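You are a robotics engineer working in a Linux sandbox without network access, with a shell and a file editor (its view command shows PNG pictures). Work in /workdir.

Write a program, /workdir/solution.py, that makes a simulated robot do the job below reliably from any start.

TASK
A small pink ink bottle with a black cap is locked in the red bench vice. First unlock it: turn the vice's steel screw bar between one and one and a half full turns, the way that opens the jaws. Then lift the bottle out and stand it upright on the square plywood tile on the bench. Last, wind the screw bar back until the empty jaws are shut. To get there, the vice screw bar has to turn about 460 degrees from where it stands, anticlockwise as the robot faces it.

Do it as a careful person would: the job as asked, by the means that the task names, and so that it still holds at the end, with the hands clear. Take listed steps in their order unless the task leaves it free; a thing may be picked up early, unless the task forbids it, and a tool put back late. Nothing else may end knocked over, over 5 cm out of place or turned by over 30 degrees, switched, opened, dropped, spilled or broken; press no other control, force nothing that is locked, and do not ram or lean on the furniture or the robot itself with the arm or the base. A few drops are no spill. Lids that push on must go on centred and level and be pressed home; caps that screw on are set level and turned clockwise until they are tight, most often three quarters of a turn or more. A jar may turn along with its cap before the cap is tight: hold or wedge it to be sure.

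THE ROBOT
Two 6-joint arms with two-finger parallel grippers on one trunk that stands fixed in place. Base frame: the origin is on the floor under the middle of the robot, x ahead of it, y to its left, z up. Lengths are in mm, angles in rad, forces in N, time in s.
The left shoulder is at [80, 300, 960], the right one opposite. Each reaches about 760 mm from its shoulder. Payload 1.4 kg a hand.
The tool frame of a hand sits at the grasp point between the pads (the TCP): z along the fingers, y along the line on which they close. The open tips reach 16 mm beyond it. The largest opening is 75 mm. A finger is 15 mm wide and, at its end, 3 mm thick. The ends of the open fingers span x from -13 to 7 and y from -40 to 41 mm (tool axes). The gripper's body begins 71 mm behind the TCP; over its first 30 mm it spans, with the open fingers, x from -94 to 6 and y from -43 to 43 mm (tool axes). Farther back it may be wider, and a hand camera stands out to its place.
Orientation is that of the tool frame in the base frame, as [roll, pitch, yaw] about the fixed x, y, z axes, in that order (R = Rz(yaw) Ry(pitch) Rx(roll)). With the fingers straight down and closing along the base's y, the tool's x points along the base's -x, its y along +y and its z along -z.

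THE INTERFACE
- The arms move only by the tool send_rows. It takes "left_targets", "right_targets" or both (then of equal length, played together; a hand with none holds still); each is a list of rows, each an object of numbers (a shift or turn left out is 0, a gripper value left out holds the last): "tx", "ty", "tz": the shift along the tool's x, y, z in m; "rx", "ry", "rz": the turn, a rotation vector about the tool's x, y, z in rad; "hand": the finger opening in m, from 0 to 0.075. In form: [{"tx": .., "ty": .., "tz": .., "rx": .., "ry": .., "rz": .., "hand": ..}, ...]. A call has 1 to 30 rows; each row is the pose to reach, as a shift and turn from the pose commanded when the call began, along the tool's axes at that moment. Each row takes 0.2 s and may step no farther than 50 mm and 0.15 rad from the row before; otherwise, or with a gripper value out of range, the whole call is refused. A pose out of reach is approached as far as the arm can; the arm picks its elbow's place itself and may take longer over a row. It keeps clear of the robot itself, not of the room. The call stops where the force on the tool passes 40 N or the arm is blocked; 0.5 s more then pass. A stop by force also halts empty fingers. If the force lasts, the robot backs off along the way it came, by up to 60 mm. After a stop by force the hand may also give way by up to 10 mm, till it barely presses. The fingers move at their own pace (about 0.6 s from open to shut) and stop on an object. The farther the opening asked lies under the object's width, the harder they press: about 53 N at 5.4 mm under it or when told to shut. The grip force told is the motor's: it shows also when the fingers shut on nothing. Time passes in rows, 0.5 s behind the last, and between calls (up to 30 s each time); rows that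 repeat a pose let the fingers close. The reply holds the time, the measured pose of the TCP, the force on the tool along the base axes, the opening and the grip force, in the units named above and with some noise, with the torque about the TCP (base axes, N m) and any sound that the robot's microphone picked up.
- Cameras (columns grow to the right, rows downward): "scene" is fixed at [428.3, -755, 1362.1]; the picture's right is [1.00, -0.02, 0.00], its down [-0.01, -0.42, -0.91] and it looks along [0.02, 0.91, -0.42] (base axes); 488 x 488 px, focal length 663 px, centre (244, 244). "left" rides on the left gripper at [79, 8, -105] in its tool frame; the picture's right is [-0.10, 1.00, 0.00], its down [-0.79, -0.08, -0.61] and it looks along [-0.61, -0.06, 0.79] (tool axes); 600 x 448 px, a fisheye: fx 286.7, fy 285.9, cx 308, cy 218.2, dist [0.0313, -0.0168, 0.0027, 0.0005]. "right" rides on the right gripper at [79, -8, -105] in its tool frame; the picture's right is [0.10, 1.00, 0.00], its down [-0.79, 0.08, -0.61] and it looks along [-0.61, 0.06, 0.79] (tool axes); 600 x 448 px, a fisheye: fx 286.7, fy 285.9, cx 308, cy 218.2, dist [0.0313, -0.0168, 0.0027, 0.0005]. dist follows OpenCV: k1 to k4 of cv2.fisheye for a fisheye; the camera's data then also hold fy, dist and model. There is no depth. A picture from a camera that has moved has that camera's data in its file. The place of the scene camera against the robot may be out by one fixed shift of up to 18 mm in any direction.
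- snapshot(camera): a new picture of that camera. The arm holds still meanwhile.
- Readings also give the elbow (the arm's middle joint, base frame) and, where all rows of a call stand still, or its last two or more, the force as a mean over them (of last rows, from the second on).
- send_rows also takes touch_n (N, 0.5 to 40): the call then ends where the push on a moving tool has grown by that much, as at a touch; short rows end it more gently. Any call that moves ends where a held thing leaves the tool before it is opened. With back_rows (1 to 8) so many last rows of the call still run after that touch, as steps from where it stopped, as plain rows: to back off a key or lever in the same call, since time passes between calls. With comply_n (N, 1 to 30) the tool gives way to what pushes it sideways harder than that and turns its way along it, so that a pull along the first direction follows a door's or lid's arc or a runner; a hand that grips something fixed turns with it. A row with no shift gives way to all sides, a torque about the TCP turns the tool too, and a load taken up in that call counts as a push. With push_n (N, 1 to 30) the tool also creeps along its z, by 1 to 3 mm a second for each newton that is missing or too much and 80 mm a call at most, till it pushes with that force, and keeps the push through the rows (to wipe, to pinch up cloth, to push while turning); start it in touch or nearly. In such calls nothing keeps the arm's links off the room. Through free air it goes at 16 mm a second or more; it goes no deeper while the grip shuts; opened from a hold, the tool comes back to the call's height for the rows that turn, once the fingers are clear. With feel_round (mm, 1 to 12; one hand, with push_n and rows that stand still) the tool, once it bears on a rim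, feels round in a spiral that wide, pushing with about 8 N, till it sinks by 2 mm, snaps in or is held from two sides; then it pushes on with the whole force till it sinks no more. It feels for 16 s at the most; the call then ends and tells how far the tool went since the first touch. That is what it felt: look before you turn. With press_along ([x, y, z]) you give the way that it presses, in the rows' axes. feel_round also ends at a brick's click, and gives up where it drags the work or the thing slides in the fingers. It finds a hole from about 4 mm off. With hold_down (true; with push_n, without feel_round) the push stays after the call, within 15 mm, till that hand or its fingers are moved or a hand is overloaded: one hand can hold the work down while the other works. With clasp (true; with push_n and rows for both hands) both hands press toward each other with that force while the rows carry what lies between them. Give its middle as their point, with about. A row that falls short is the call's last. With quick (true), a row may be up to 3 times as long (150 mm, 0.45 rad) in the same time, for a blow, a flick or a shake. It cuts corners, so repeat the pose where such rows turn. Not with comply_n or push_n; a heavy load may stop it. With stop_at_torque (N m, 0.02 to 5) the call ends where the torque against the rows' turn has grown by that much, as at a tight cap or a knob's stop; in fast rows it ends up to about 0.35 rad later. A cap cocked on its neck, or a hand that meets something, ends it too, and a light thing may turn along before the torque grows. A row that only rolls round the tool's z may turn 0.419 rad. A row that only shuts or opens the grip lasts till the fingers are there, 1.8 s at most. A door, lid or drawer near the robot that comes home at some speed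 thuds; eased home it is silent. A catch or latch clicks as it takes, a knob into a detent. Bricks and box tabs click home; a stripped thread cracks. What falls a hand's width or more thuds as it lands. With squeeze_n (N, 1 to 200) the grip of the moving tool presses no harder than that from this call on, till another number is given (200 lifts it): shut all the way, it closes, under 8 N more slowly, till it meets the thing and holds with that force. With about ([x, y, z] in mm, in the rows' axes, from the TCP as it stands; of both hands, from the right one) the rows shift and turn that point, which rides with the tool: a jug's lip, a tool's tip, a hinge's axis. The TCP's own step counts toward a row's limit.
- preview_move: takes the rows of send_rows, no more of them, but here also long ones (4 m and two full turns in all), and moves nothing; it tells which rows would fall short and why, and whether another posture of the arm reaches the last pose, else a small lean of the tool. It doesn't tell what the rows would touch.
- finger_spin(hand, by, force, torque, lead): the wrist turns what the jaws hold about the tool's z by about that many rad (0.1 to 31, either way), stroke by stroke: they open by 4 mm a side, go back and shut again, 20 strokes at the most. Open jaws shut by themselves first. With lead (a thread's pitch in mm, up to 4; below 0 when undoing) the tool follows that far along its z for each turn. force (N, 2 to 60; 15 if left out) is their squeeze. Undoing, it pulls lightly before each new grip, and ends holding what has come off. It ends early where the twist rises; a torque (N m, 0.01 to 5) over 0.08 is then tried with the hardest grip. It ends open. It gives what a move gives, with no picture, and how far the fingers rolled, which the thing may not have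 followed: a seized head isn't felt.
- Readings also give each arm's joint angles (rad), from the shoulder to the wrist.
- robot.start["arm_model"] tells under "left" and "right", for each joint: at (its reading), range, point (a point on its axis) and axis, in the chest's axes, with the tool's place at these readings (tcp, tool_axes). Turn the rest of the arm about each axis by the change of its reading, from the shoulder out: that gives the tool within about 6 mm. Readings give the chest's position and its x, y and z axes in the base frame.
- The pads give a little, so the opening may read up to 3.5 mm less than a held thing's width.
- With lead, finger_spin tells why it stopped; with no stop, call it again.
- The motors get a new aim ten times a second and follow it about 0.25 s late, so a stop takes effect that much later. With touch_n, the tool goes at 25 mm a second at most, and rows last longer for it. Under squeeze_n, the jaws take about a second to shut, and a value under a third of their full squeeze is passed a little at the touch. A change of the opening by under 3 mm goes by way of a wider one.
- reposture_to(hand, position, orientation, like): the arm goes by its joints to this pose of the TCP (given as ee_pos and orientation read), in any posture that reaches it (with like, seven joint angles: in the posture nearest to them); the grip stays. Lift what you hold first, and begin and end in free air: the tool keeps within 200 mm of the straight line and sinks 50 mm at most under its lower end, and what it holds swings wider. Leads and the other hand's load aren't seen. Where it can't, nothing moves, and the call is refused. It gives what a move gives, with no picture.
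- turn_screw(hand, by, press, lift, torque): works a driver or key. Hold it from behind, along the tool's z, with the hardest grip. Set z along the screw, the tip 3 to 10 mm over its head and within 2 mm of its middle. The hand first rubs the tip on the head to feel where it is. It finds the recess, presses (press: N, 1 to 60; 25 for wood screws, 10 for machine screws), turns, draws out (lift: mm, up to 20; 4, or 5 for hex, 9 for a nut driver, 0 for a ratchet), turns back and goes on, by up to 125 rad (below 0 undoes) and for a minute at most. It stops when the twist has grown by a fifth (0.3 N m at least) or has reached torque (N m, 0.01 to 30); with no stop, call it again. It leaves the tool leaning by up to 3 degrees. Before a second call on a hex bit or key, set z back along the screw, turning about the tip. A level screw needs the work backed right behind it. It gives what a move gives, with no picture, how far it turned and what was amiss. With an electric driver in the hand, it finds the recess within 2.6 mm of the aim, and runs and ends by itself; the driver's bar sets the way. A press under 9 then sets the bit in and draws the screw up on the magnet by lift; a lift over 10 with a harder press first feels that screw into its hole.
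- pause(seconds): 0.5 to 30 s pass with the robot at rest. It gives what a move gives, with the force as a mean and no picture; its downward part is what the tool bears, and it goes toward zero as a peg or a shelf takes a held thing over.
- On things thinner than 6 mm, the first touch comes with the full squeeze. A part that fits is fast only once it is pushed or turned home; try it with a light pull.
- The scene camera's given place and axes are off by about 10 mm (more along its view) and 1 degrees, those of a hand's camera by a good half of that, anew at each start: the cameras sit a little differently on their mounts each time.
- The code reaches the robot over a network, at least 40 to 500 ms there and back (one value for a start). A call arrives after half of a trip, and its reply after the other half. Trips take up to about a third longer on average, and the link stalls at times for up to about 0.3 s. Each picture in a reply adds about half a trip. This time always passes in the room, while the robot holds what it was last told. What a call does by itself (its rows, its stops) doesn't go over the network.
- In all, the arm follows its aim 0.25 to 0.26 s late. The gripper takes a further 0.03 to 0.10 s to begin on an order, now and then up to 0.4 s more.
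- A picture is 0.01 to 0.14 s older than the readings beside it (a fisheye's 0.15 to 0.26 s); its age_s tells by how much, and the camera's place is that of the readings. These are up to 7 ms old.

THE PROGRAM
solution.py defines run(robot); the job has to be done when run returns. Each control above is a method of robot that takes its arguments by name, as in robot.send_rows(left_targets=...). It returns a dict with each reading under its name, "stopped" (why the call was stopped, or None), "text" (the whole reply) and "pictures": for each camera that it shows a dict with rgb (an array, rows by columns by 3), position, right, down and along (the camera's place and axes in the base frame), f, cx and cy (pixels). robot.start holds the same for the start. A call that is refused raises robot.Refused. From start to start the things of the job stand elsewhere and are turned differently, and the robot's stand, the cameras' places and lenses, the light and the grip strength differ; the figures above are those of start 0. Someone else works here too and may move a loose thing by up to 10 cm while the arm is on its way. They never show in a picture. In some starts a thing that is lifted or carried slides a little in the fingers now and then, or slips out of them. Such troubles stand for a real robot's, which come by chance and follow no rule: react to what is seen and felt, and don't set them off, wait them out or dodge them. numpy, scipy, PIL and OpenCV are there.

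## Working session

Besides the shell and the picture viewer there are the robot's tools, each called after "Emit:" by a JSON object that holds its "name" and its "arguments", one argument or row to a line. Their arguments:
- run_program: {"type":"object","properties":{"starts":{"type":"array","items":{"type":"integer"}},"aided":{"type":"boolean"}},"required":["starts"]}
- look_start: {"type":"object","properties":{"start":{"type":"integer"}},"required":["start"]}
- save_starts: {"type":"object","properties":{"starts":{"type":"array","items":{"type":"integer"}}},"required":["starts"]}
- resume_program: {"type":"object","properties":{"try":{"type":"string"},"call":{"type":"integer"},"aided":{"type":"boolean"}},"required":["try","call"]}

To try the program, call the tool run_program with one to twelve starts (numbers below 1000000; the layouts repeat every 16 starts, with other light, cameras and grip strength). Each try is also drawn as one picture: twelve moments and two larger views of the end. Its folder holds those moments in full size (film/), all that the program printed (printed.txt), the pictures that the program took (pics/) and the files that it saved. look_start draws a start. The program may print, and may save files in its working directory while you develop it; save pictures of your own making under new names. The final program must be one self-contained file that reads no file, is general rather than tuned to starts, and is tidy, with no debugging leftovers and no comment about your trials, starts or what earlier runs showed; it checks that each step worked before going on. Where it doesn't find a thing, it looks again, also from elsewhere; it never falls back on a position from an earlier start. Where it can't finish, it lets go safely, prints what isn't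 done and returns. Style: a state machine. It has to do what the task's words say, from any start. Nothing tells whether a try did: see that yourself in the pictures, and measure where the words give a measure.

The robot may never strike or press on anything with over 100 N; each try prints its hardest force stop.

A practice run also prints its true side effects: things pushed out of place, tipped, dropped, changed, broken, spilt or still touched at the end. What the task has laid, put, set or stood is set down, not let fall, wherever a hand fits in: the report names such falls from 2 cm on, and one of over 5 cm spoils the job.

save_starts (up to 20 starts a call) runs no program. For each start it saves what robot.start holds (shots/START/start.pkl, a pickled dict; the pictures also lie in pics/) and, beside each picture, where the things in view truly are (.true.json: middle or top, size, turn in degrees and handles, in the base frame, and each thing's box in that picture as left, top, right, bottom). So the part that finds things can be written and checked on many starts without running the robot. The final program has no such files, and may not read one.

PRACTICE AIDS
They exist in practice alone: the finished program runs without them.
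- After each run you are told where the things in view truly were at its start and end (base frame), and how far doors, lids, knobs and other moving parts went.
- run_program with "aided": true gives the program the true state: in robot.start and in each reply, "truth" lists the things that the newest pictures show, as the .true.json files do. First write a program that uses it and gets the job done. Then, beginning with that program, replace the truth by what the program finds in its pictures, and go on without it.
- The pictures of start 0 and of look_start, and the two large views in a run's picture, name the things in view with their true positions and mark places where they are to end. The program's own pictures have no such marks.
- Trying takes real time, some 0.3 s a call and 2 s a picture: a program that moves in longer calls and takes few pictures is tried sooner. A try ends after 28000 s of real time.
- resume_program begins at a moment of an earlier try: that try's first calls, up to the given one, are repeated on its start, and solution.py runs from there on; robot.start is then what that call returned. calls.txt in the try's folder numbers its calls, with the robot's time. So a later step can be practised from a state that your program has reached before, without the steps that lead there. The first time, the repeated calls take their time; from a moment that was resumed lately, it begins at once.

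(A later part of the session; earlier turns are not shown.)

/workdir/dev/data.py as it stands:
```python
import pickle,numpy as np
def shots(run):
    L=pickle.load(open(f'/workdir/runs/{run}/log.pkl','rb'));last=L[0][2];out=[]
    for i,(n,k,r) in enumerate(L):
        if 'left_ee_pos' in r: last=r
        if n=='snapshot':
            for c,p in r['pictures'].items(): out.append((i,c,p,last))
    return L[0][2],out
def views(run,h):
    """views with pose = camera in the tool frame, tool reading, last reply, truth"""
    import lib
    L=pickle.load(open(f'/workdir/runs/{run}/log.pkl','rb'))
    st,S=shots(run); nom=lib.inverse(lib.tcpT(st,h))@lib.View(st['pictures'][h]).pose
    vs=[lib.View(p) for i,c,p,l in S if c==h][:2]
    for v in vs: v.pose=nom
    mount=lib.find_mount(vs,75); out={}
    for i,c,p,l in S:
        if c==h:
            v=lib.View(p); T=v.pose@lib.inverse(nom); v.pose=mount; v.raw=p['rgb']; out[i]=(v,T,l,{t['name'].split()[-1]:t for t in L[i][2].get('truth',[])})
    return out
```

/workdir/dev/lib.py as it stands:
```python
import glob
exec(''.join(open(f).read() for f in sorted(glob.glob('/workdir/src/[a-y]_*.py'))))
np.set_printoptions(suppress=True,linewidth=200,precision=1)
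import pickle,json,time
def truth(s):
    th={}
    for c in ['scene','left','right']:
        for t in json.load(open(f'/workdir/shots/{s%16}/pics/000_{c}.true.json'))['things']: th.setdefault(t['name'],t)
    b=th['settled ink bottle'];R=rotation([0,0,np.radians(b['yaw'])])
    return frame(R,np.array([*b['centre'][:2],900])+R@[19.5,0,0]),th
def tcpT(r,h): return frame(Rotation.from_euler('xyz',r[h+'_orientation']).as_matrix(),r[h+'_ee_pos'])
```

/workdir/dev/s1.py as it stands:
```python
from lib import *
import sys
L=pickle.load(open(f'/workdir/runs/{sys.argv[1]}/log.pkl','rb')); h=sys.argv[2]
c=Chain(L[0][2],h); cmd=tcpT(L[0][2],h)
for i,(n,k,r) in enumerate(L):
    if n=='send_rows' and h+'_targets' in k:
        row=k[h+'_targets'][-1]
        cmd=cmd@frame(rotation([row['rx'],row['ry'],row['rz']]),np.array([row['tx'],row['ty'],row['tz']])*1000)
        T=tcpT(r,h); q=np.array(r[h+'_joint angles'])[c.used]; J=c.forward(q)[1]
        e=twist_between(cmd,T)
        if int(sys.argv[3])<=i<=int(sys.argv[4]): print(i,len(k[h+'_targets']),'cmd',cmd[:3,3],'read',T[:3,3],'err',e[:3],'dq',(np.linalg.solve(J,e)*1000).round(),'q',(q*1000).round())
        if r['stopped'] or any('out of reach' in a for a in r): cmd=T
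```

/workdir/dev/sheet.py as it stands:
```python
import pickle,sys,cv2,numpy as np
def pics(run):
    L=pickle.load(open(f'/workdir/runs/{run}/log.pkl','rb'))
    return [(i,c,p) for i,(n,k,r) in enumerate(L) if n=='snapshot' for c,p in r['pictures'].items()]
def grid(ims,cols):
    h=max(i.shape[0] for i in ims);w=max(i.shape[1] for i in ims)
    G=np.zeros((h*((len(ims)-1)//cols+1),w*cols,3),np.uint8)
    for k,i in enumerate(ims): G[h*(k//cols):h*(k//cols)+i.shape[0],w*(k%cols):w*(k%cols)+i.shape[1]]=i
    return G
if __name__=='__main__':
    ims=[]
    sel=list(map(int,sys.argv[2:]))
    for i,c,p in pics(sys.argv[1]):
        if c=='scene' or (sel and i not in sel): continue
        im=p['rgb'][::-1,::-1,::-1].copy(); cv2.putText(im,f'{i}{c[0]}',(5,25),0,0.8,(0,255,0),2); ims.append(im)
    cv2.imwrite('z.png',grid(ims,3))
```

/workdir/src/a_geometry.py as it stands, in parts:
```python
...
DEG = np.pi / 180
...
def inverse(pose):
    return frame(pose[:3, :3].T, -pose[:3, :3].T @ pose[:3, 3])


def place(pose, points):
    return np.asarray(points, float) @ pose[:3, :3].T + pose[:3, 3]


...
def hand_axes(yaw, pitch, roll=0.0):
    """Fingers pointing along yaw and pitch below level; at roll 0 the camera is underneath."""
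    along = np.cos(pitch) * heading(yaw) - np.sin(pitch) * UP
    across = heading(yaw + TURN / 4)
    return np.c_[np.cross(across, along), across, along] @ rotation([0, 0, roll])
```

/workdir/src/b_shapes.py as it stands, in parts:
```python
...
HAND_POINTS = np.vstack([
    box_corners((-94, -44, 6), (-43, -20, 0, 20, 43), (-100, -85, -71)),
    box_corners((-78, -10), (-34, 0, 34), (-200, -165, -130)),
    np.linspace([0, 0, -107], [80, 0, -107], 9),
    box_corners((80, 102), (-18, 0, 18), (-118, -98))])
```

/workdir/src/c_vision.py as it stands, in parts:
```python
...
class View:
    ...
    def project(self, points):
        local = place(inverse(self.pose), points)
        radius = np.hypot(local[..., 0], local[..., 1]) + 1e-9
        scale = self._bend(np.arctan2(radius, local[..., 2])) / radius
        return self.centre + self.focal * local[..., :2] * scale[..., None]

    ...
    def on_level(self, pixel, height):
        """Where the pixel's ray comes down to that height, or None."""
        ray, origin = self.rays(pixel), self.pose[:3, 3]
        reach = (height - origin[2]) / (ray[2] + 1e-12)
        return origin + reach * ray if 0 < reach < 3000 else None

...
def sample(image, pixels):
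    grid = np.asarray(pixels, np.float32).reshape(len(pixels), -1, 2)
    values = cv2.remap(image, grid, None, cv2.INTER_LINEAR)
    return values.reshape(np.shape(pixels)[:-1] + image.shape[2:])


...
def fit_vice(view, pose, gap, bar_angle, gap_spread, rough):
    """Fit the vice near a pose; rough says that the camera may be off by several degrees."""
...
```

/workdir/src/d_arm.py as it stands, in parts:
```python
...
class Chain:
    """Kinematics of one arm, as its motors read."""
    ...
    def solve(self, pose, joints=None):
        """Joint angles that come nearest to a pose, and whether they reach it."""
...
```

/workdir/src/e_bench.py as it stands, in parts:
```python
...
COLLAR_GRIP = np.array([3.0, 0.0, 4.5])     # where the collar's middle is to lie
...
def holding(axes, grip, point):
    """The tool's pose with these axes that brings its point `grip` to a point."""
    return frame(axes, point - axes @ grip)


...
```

View /workdir/dev/z.png

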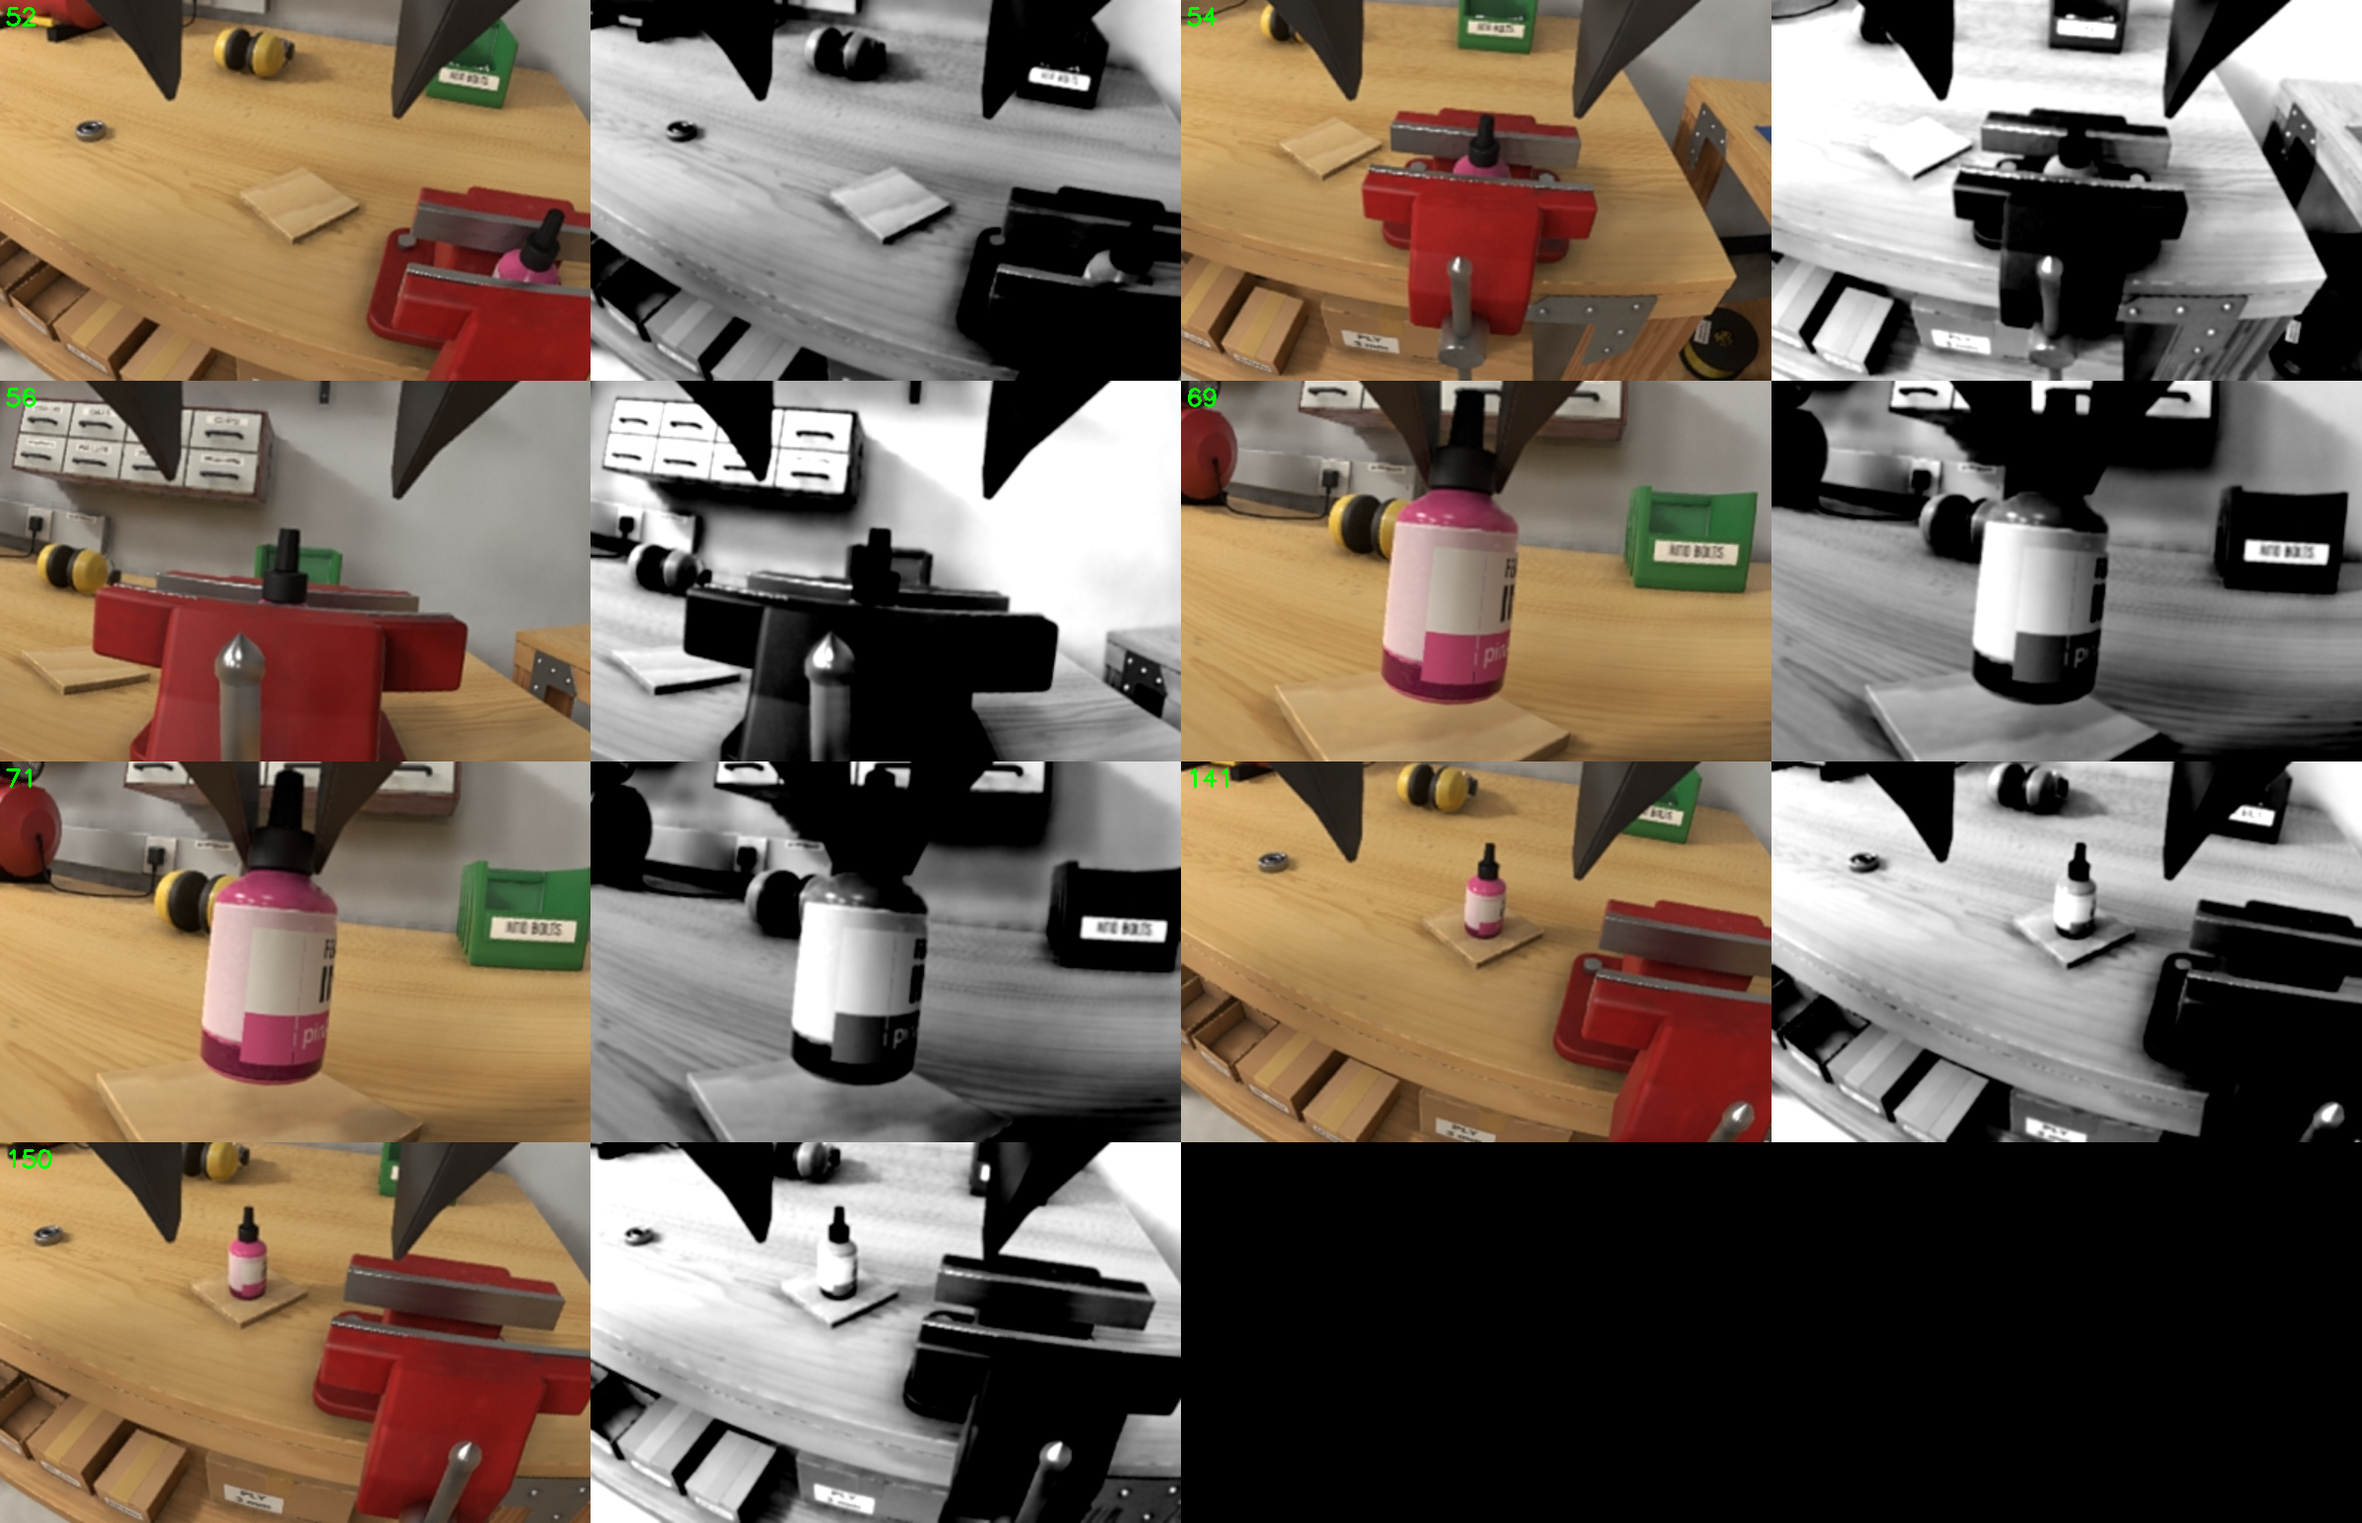

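```bash
cd /workdir/dev && export OMP_NUM_THREADS=1; python3 s1.py 007_start1 left 62 93 | cut -c1-200; python3 s1.py 007_start5 right 72 108 | cut -c1-200; python3 - <<'E'
from lib import *
from data import views
L=pickle.load(open('/workdir/runs/007_start9/log.pkl','rb'))
c=Chain(L[0][2],'right'); print(c.foot,c.low,c.high)
for z in (968,977,993,1010):
  row=[]
  for p in (0,5,10,13,15,17,21,25,31):
    for d in range(800,600,-2):
        q,ok=c.solve(holding(hand_axes(0,p*DEG),COLLAR_GRIP,c.foot+[d,0,z]))
        q,ok=c.solve(holding(hand_axes(0,p*DEG),COLLAR_GRIP,c.foot+[d,0,z]),q)
        if ok and np.minimum(q-c.low,c.high-q).min()>0.03: break
    row.append((p,d,round(place(holding(hand_axes(0,p*DEG),COLLAR_GRIP,[0,0,z]),HAND_POINTS)[:,2].min()-900)))
  print(z,row)
v,T,l,tr=views('007_start9','right')[54]; v.pose=T@v.pose
V,_=truth(9); f=fit_vice(v,V,46.6,np.pi/2,.3,True); v.pose=inverse(f.pose)@v.pose; print(f.share)
for p in [(1754,279),(1620,70),(1300,262),(1560,290)]:
    x=(p[0]*2400/2388-1200)/1.5+100; y=p[1]*2400/2388/1.5+190
    print(v.on_level(np.array([599-x,447-y]),0))
E
```

```text
62 2 cmd [ 615.6   76.4 1056.2] read [ 611.6   75.8 1055.4] err [-4.  -0.6 -0.8] dq [  4. -10.  12.   6.   0.  -2.] q [ 389.  494. 1295.  225. 1581.    3.]
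63 2 cmd [ 619.5   76.9 1056.9] read [ 616.1   74.7 1059. ] err [-3.4 -2.2  2.1] dq [ 7. -7. -0. 12.  3. -1.] q [ 387.  506. 1269.  227. 1581.    5.]
64 2 cmd [ 616.8   79.5 1061.2] read [ 617.    76.6 1057.1] err [ 0.2 -2.9 -4.1] dq [ 5. 10. -6.  4.  1.  1.] q [ 382.  504. 1285.  209. 1576.    5.]
65 5 cmd [ 635.    68.1 1039.7] read [ 631.5   68.8 1042.3] err [-3.5  0.7  2.6] dq [  0. -17.  19.  -3.  -3.   1.] q [ 386.  579. 1222.  202. 1576.    5.]
66 3 cmd [ 641.2   66.4 1034.7] read [ 636.9   67.1 1037.2] err [-4.3  0.7  2.5] dq [  0. -20.  21.  -2.  -4.   2.] q [ 386.  602. 1208.  188. 1576.    5.]
67 4 cmd [ 641.2   66.4 1034.7] read [ 637.4   66.7 1037.1] err [-3.8  0.3  2.4] dq [ -1. -18.  19.  -3.  -9.   2.] q [ 386.  606. 1204.  190. 1576.    5.]
68 8 cmd [ 636.5   66.9 1116.4] read [ 634.8   67.5 1114.1] err [-1.7  0.6 -2.3] dq [-0. -3.  7.  7. -1.  0.] q [ 386.  689.  744.  585. 1578.    5.]
70 11 cmd [ 624.7  259.1 1113.4] read [ 624.9  256.9 1100.3] err [  0.2  -2.2 -13.1] dq [ 6. 20. -2. 16.  7.  3.] q [  80.  478. 1059.  581. 1578.  -21.]
71 7 cmd [ 625.2  259.4 1013.2] read [ 622.6  257.9 1005.6] err [-2.6 -1.5 -7.6] dq [ 5. 10. -5. 24.  6.  4.] q [  79.  433. 1510.  168. 1578.  -19.]
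73 11 cmd [ 616.   450.3 1013.4] read [ 613.7  447.8 1010.7] err [-2.3 -2.5 -2.7] dq [ 5. -5. 11.  4.  5. -0.] q [-258.  454. 1475.  161. 1571.  -28.]
76 4 cmd [615.6 450.1 993.4] read [613.  447.6 994.5] err [-2.6 -2.5  1.1] dq [ 5. -8.  1. 16.  6.  5.] q [-258.  468. 1506.  131. 1571.  -28.]
77 2 cmd [618.6 452.8 992.1] read [614.6 448.9 989.9] err [-4.  -3.9 -2.2] dq [ 6. -6.  2. 27.  3.  1.] q [-260.  480. 1506.  120. 1566.  -37.]
78 3 cmd [ 618.1  454.5 1003. ] read [616.2 451.4 992.8] err [ -1.9  -3.1 -10.2] dq [ 4. 12. -0. 20. -3. -5.] q [-264.  478. 1506.  106. 1567.  -37.]
79 3 cmd [617.4 450.9 991.6] read [615.8 449.8 989.5] err [-1.6 -1.1 -2.1] dq [ 1.  2. -5. 19.  0. -4.] q [-262.  478. 1520.   93. 1567.  -33.]
80 4 cmd [617.5 451.4 978.7] read [615.9 450.7 983.7] err [-1.6 -0.7  5. ] dq [  2. -10.  -7.  19.   4.  -1.] q [-264.  485. 1532.   77. 1567.  -33.]
81 2 cmd [617.4 450.5 973.3] read [618.2 450.6 983.3] err [ 0.8  0.1 10. ] dq [  2. -11. -13.  11.   6.  -0.] q [-262.  487. 1543.   49. 1569.  -33.]
82 3 cmd [612.6 449.7 965.4] read [619.2 451.8 982.8] err [ 6.6  2.1 17.4] dq [  1. -11. -12. -31.   5.  -2.] q [-264.  487. 1553.   30. 1566.  -35.]
83 2 cmd [611.1 447.9 964.9] read [619.2 450.5 983. ] err [ 8.1  2.6 18.1] dq [  0. -12.  -4. -51.   4.  -3.] q [-262.  487. 1550.   37. 1567.  -33.]
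84 3 cmd [608.8 448.6 956.6] read [619.  450.9 982.6] err [10.2  2.3 26. ] dq [  2. -16. -22. -40.   3.  -2.] q [-262.  487. 1550.   37. 1567.  -33.]
85 3 cmd [605.9 448.1 947.8] read [619.4 451.2 982.1] err [13.5  3.1 34.3] dq [  2. -22. -24. -61.   5.  -2.] q [-264.  487. 1560.   17. 1567.  -33.]
86 2 cmd [605.4 447.9 943.1] read [619.5 451.  981.6] err [14.1  3.1 38.5] dq [  2. -27. -28. -60.   4.  -2.] q [-262.  487. 1559.   17. 1567.  -33.]
87 7 cmd [610.8 449.9 974.6] read [616.8 451.1 983.6] err [6.  1.2 9. ] dq [  2.  -3.   1. -40.   3.  -1.] q [-264.  485. 1536.   68. 1567.  -33.]
88 3 cmd [608.6 447.9 967.9] read [617.  449.7 983.3] err [ 8.4  1.8 15.4] dq [  2.  -6. -10. -42.   3.  -2.] q [-260.  485. 1538.   66. 1567.  -33.]
89 2 cmd [607.6 448.8 964.6] read [616.6 450.7 983.2] err [ 9.   1.9 18.6] dq [  2.  -9. -13. -42.   3.  -1.] q [-264.  485. 1539.   65. 1566.  -33.]
90 4 cmd [607.6 448.8 964.6] read [610.6 448.4 972.7] err [ 3.  -0.4  8.1] dq [  3. -10.   5. -25.   2.  -1.] q [-262.  485. 1557.   82. 1567.  -33.]
91 8 cmd [ 560.4  436.5 1018.3] read [ 564.8  436.8 1017.1] err [ 4.4  0.3 -1.2] dq [  3.  15. -11.  -8.   6.   3.] q [-264.  272. 1677.  169. 1567.  -33.]
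92 6 cmd [ 479.3  410.6 1092.3] read [ 480.5  410.6 1094.1] err [ 1.2 -0.   1.8] dq [-0. -2. -1. -5. -3. -1.] q [-251.  471.  798. 1363. 1581.  -10.]
93 4 cmd [ 479.3  410.6 1092.3] read [ 480.4  411.2 1094.2] err [1.1 0.6 1.9] dq [-2. -3.  0. -7. -3. -1.] q [-255.  471.  798. 1363. 1580.  -12.]
72 4 cmd [ 691.  -203.  1050.5] read [ 692.7 -200.7 1045.5] err [ 1.7  2.3 -5. ] dq [  5.  15. -11.   4.   9.   4.] q [ 176.  665. 1108.  187. 1672.   77.]
73 8 cmd [ 690.5 -200.9 1125. ] read [ 688.3 -202.  1120.7] err [-2.2 -1.1 -4.3] dq [ -1. -11.  25.  -0.  -0.  -2.] q [ 176.  787.  569.  627. 1670.   77.]
75 11 cmd [ 682.6  -13.8 1124. ] read [ 682.4  -16.1 1120.1] err [-0.2 -2.3 -3.9] dq [ -4.  11. -23.  33.  -2.   4.] q [ 447.  869.  602.  318. 1669.   65.]
76 7 cmd [ 692.1  -10.4 1014.7] read [ 691.2  -11.6 1016.4] err [-0.9 -1.2  1.7] dq [ -0.  -1. -14.  25.   4.  -1.] q [ 449.  883.  935.   40. 1670.   66.]
78 5 cmd [ 692.8   53.7 1015.8] read [ 695.2   50.5 1017.6] err [ 2.4 -3.2  1.8] dq [ -4.  10. -24.  12.   5.   3.] q [ 520. 1136.  463.  243. 1660.   66.]
81 4 cmd [695.8  54.7 996.1] read [700.   53.4 988.5] err [ 4.2 -1.3 -7.6] dq [ -4.  35. -43.  15.   5.   4.] q [ 522. 1129.  604.   96. 1660.   63.]
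82 3 cmd [697.5  59.1 990.6] read [698.3  54.9 992.9] err [ 0.8 -4.2  2.3] dq [ -5. -15.  20.  -4.   3.   5.] q [ 522. 1175.  473.  209. 1651.   61.]
83 2 cmd [698.6  60.  994.2] read [700.   56.  991.3] err [ 1.4 -4.  -2.9] dq [ -6.  17. -34.  30.  -2.  -0.] q [ 524. 1213.  400.  244. 1653.   56.]
84 3 cmd [ 697.5   60.2 1000.6] read [700.5  57.  988.6] err [  3.   -3.2 -12. ] dq [ -5.  31. -30.  17.  -0.  -5.] q [ 524. 1197.  452.  201. 1656.   58.]
85 2 cmd [ 696.3   58.5 1002.8] read [697.9  56.  987.8] err [  1.6  -2.5 -15. ] dq [ -3.  28. -19.  18.   5.  -2.] q [ 525. 1169.  503.  185. 1656.   63.]
86 4 cmd [ 699.5   58.3 1015.9] read [ 699.1   56.3 1007.9] err [-0.4 -2.  -8. ] dq [ -1.  21. -34.  41.   4.   2.] q [ 524. 1168.  454.  206. 1653.   61.]
87 4 cmd [ 699.5   57.9 1000.6] read [699.5  56.6 987.9] err [  0.   -1.3 -12.7] dq [-1. 17. -5. 14.  1.  3.] q [ 524. 1164.  525.  154. 1653.   61.]
88 2 cmd [698.7  57.3 998.1] read [699.4  56.2 987.5] err [  0.7  -1.1 -10.6] dq [-2. 17. -8. 10. -1.  4.] q [ 524. 1159.  539.  145. 1653.   61.]
89 3 cmd [698.1  57.2 991.5] read [699.4  56.2 987.5] err [ 1.3 -1.  -4. ] dq [-3.  9. -5.  0. -2.  4.] q [ 524. 1147.  571.  119. 1653.   61.]
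90 4 cmd [698.1  57.4 974.3] read [698.9  56.1 986.1] err [ 0.8 -1.3 11.8] dq [ -3. -13.  -6.   2.  -3.   5.] q [ 524. 1150.  562.  129. 1653.   61.]
91 2 cmd [698.3  57.6 969.6] read [699.3  56.8 985.9] err [ 1.  -0.8 16.3] dq [ -3. -11. -23.  10.  -4.   3.] q [ 524. 1157.  552.  133. 1653.   58.]
92 2 cmd [697.4  56.5 974.5] read [701.1  57.3 987.3] err [ 3.7  0.8 12.8] dq [ -2.   8. -38.  -2.  -3.  -1.] q [ 524. 1147.  586.   86. 1653.   59.]
93 4 cmd [695.7  55.8 962.6] read [700.7  56.6 986.2] err [ 5.   0.8 23.6] dq [ -2.  -4. -35. -20.   1.  -2.] q [ 524. 1141.  595.   86. 1653.   59.]
94 4 cmd [694.2  55.7 950.3] read [700.5  57.1 985.8] err [ 6.3  1.4 35.5] dq [ -3. -17. -32. -38.  -0.  -2.] q [ 524. 1143.  595.   86. 1653.   61.]
95 4 cmd [695.4  56.2 967.2] read [697.8  55.6 985.4] err [ 2.4 -0.6 18.2] dq [ -3. -14. -13. -11.  -2.  -1.] q [ 524. 1162.  524.  171. 1653.   59.]
96 4 cmd [695.4  56.2 967.2] read [698.7  55.  986.8] err [ 3.3 -1.2 19.6] dq [ -4. -12. -19. -10.  -1.  -1.] q [ 522. 1164.  520.  171. 1653.   59.]
97 8 cmd [ 646.9   31.  1021.2] read [ 649.8   29.5 1011.7] err [ 2.9 -1.5 -9.5] dq [ -5.  22. -16.  13.  -3.  -0.] q [ 527.  794. 1096.  -16. 1662.   61.]
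98 10 cmd [ 475.3  -33.1 1115. ] read [ 478.   -34.2 1114. ] err [ 2.7 -1.1 -1. ] dq [ -6.  22. -36.  20.  -6.  -6.] q [ 583.  571.  641. 1216. 1660.  147.]
99 4 cmd [ 475.3  -33.1 1115. ] read [ 477.5  -34.2 1113.1] err [ 2.2 -1.1 -1.9] dq [ -6.  20. -29.  18.  -6.  -0.] q [ 583.  567.  649. 1213. 1662.  154.]
101 13 cmd [ 351.7 -357.7 1132.7] read [ 352.8 -357.  1133.4] err [1.1 0.7 0.7] dq [ 2.  4. -6.  1. -2. -1.] q [-162. -126. 1370. 1306. 1679.  208.]
[  60.  -300.2    0. ] [-2.6 -1.5  0.4 -1.5  0.  -2.1] [3.  2.1 3.1 1.5 3.1 2.1]
968 [(0, 774, -31), (5, 766, -22), (10, 756, -12), (13, 748, -5), (15, 742, -1), (17, 738, 3), (21, 724, 12), (25, 710, 22), (31, 688, 36)]
977 [(0, 772, -22), (5, 764, -13), (10, 754, -3), (13, 746, 4), (15, 740, 8), (17, 734, 12), (21, 722, 21), (25, 708, 31), (31, 684, 45)]
993 [(0, 770, -6), (5, 762, 3), (10, 750, 13), (13, 742, 20), (15, 736, 24), (17, 730, 28), (21, 716, 37), (25, 702, 47), (31, 678, 61)]
1010 [(0, 768, 11), (5, 758, 20), (10, 746, 30), (13, 738, 37), (15, 732, 41), (17, 724, 45), (21, 710, 54), (25, 696, 64), (31, 670, 78)]
0.7403846153846154
[ -27.8 -247.2   -0. ]
[ 460.8 -207.    -0. ]
[-43.5 159.6  -0. ]
[-34.  -60.6  -0. ]
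```

```bash
cd /workdir/dev && export OMP_NUM_THREADS=1; python3 - <<'E'
from lib import *
from data import views
from sheet import grid
ims=[]
for run,h,I in (('007_start9','right',(52,141)),('007_start1','left',(55,57)),('007_start5','right',(99,))):
  VS=views(run,h)
  for i in I:
    v,T,l,tr=VS[i]; v.pose=T@v.pose
    V,_=truth(int(run[9:])); f=fit_vice(v,V,46.6,np.pi/2,.3,True); v.pose=inverse(f.pose)@v.pose; print(f.share,f.matched)
    X,Y=np.meshgrid(np.arange(60,-90,-.5),np.arange(400,-300,-.5),indexing='ij')
    im=sample(v.rgb,v.project(np.dstack([X,Y,0*X]))).astype(np.uint8)[...,::-1].copy()
    im[176,::20]=(0,255,0); im[176,1::20]=(0,255,0);im[176,2::20]=(0,255,0); im[::10,1240]=(0,255,0)
    ims.append(im)
cv2.imwrite('z.png',grid(ims,1))
E
```

```text
0.9347826086956522 301
0.8567164179104477 287
0.8914405010438413 427
0.9125560538116592 407Traceback (most recent call last):
  File "<stdin>", line 8, in <module>
KeyError: 99
```

View /workdir/dev/z.png

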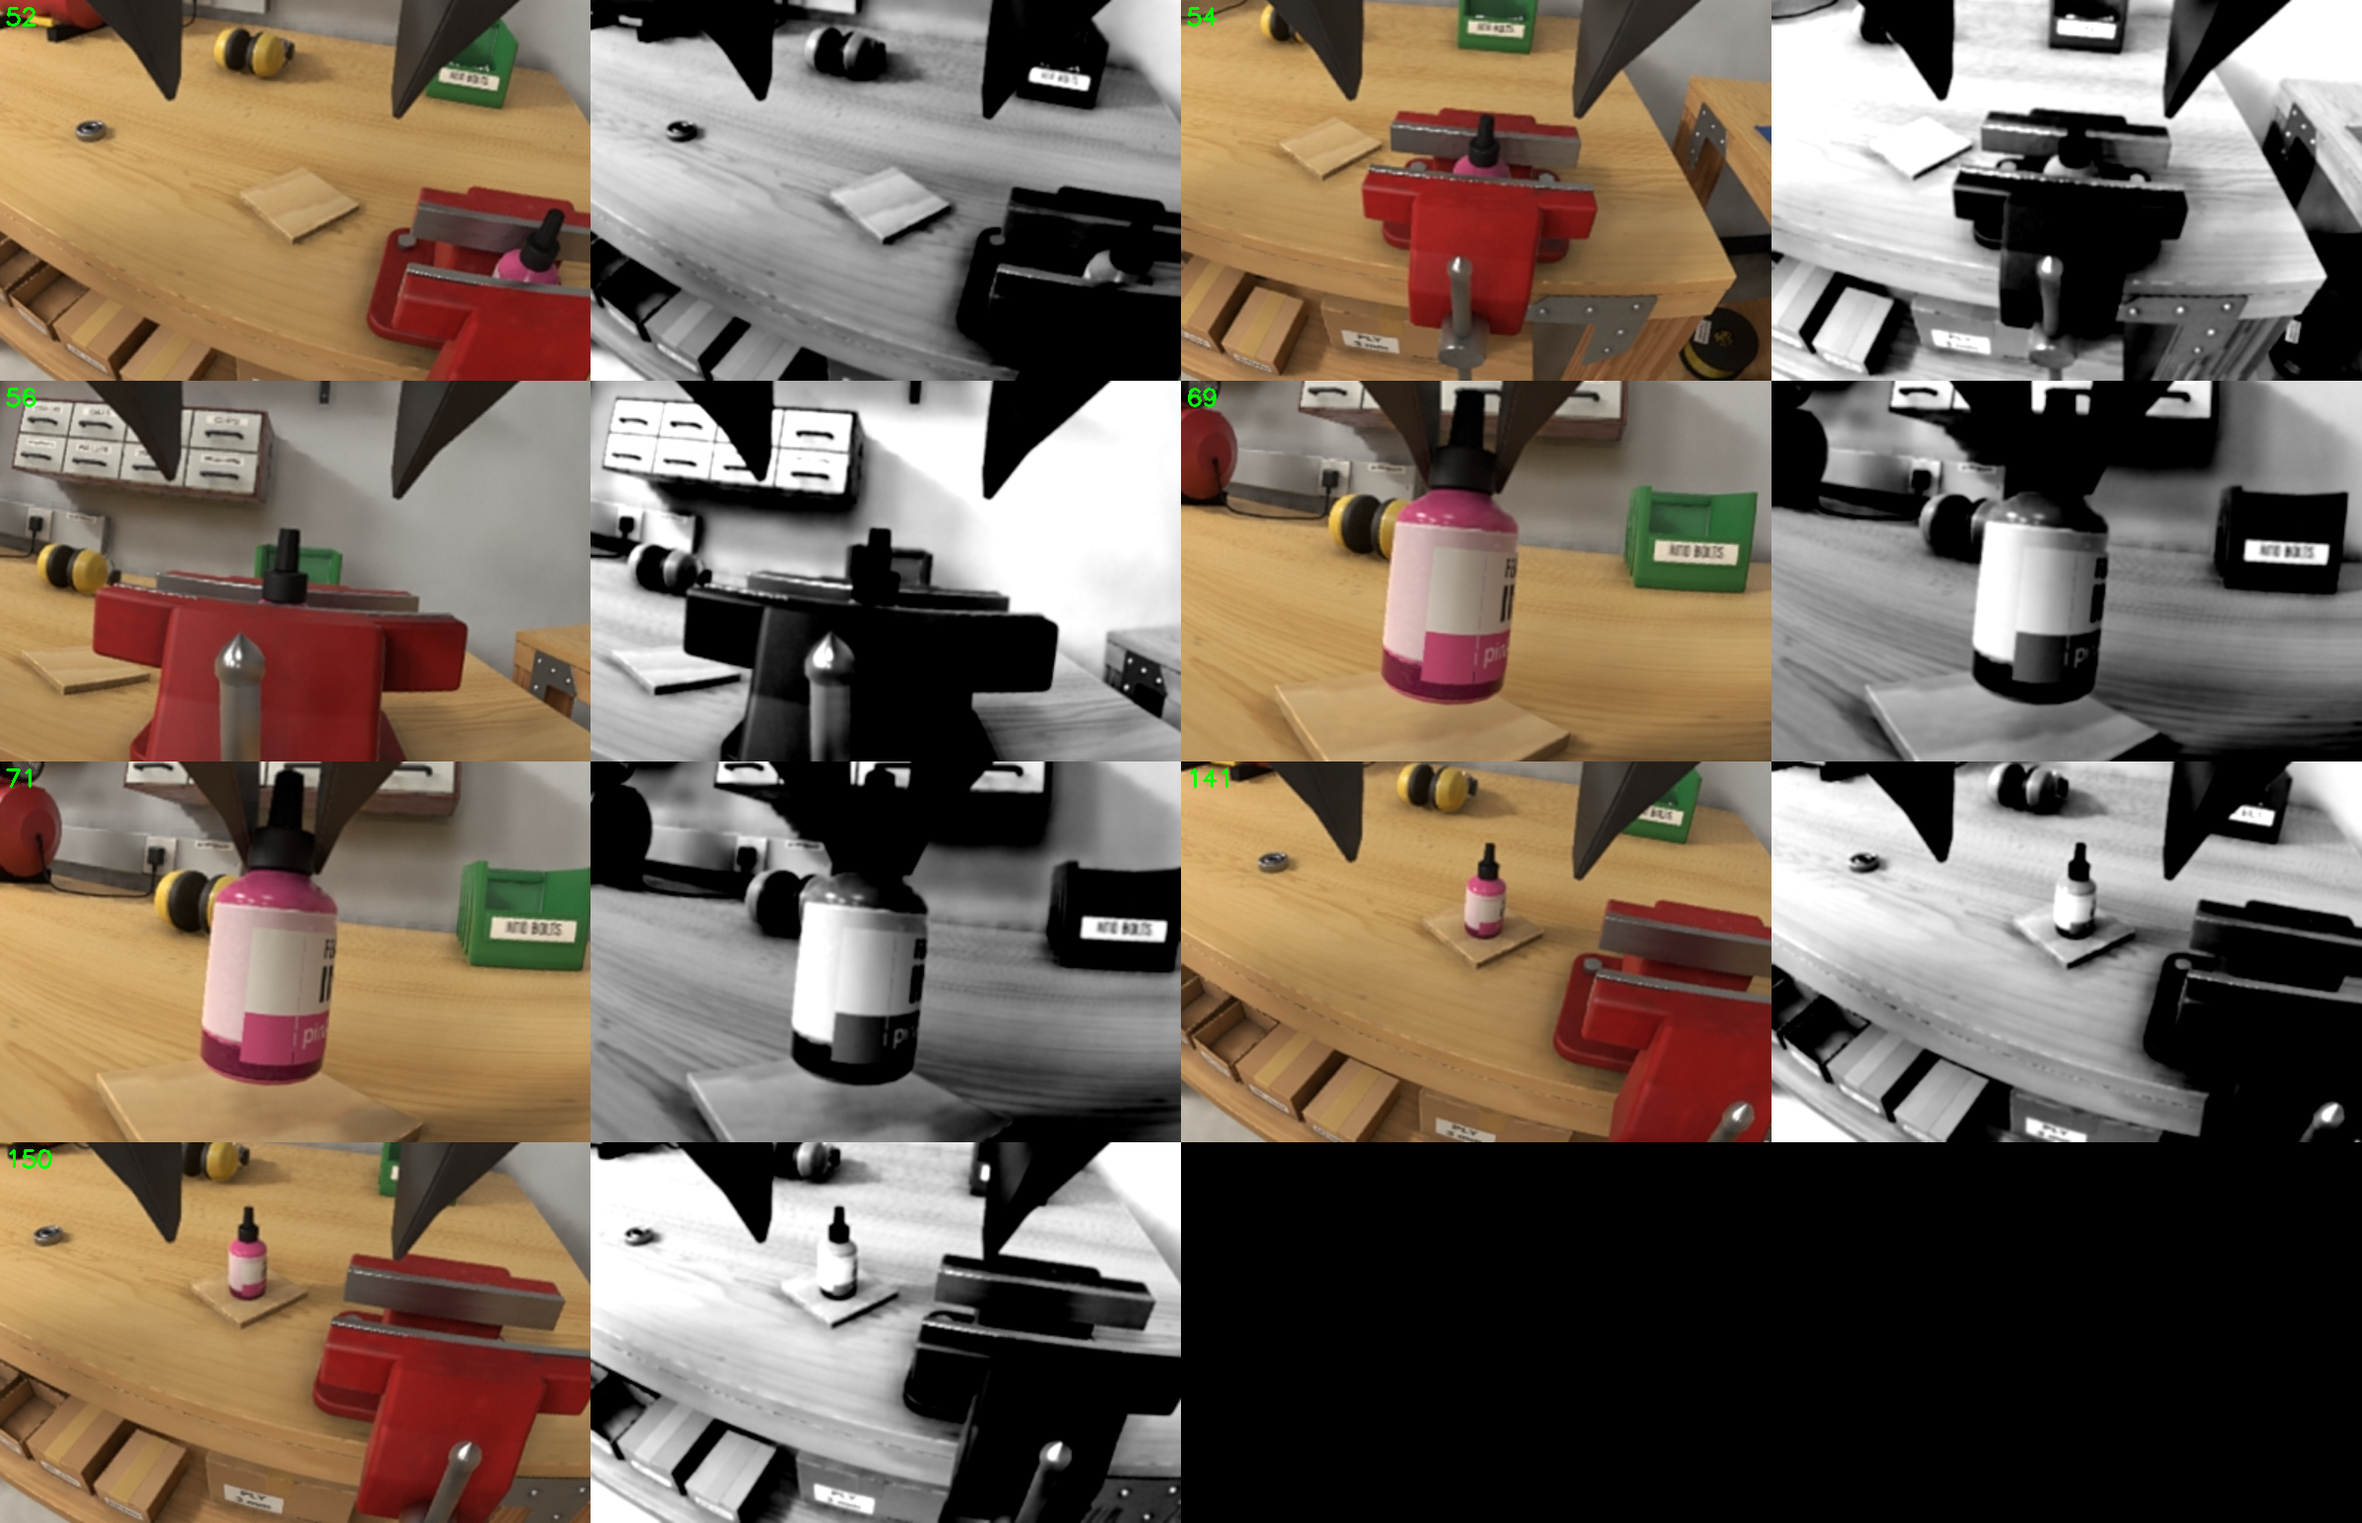

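```bash
cd /workdir/dev && export OMP_NUM_THREADS=1; python3 - <<'E'
from lib import *
from data import views
from sheet import grid
ims=[]
for run,h,I in (('007_start9','right',(52,54)),('007_start1','left',(55,57))):
  VS=views(run,h)
  for i in I:
    v,T,l,tr=VS[i]; v.pose=T@v.pose
    V,_=truth(int(run[9:])); f=fit_vice(v,V,46.6,np.pi/2,.3,True); v.pose=inverse(f.pose)@v.pose; print(f.share,f.matched)
    X,Y=np.meshgrid(np.arange(20,-70,-.5),np.arange(400,-300,-.6),indexing='ij')
    im=sample(v.rgb,v.project(np.dstack([X,Y,0*X]))).astype(np.uint8)[...,::-1].copy()
    for k in range(4): im[96,k::20]=(0,255,0); im[k::10,1033]=(0,255,0)
    ims.append(im)
cv2.imwrite('z.png',grid(ims,1))
E
```

```text
0.9347826086956522 301
0.7403846153846154 308
0.8914405010438413 427
0.9125560538116592 407
```

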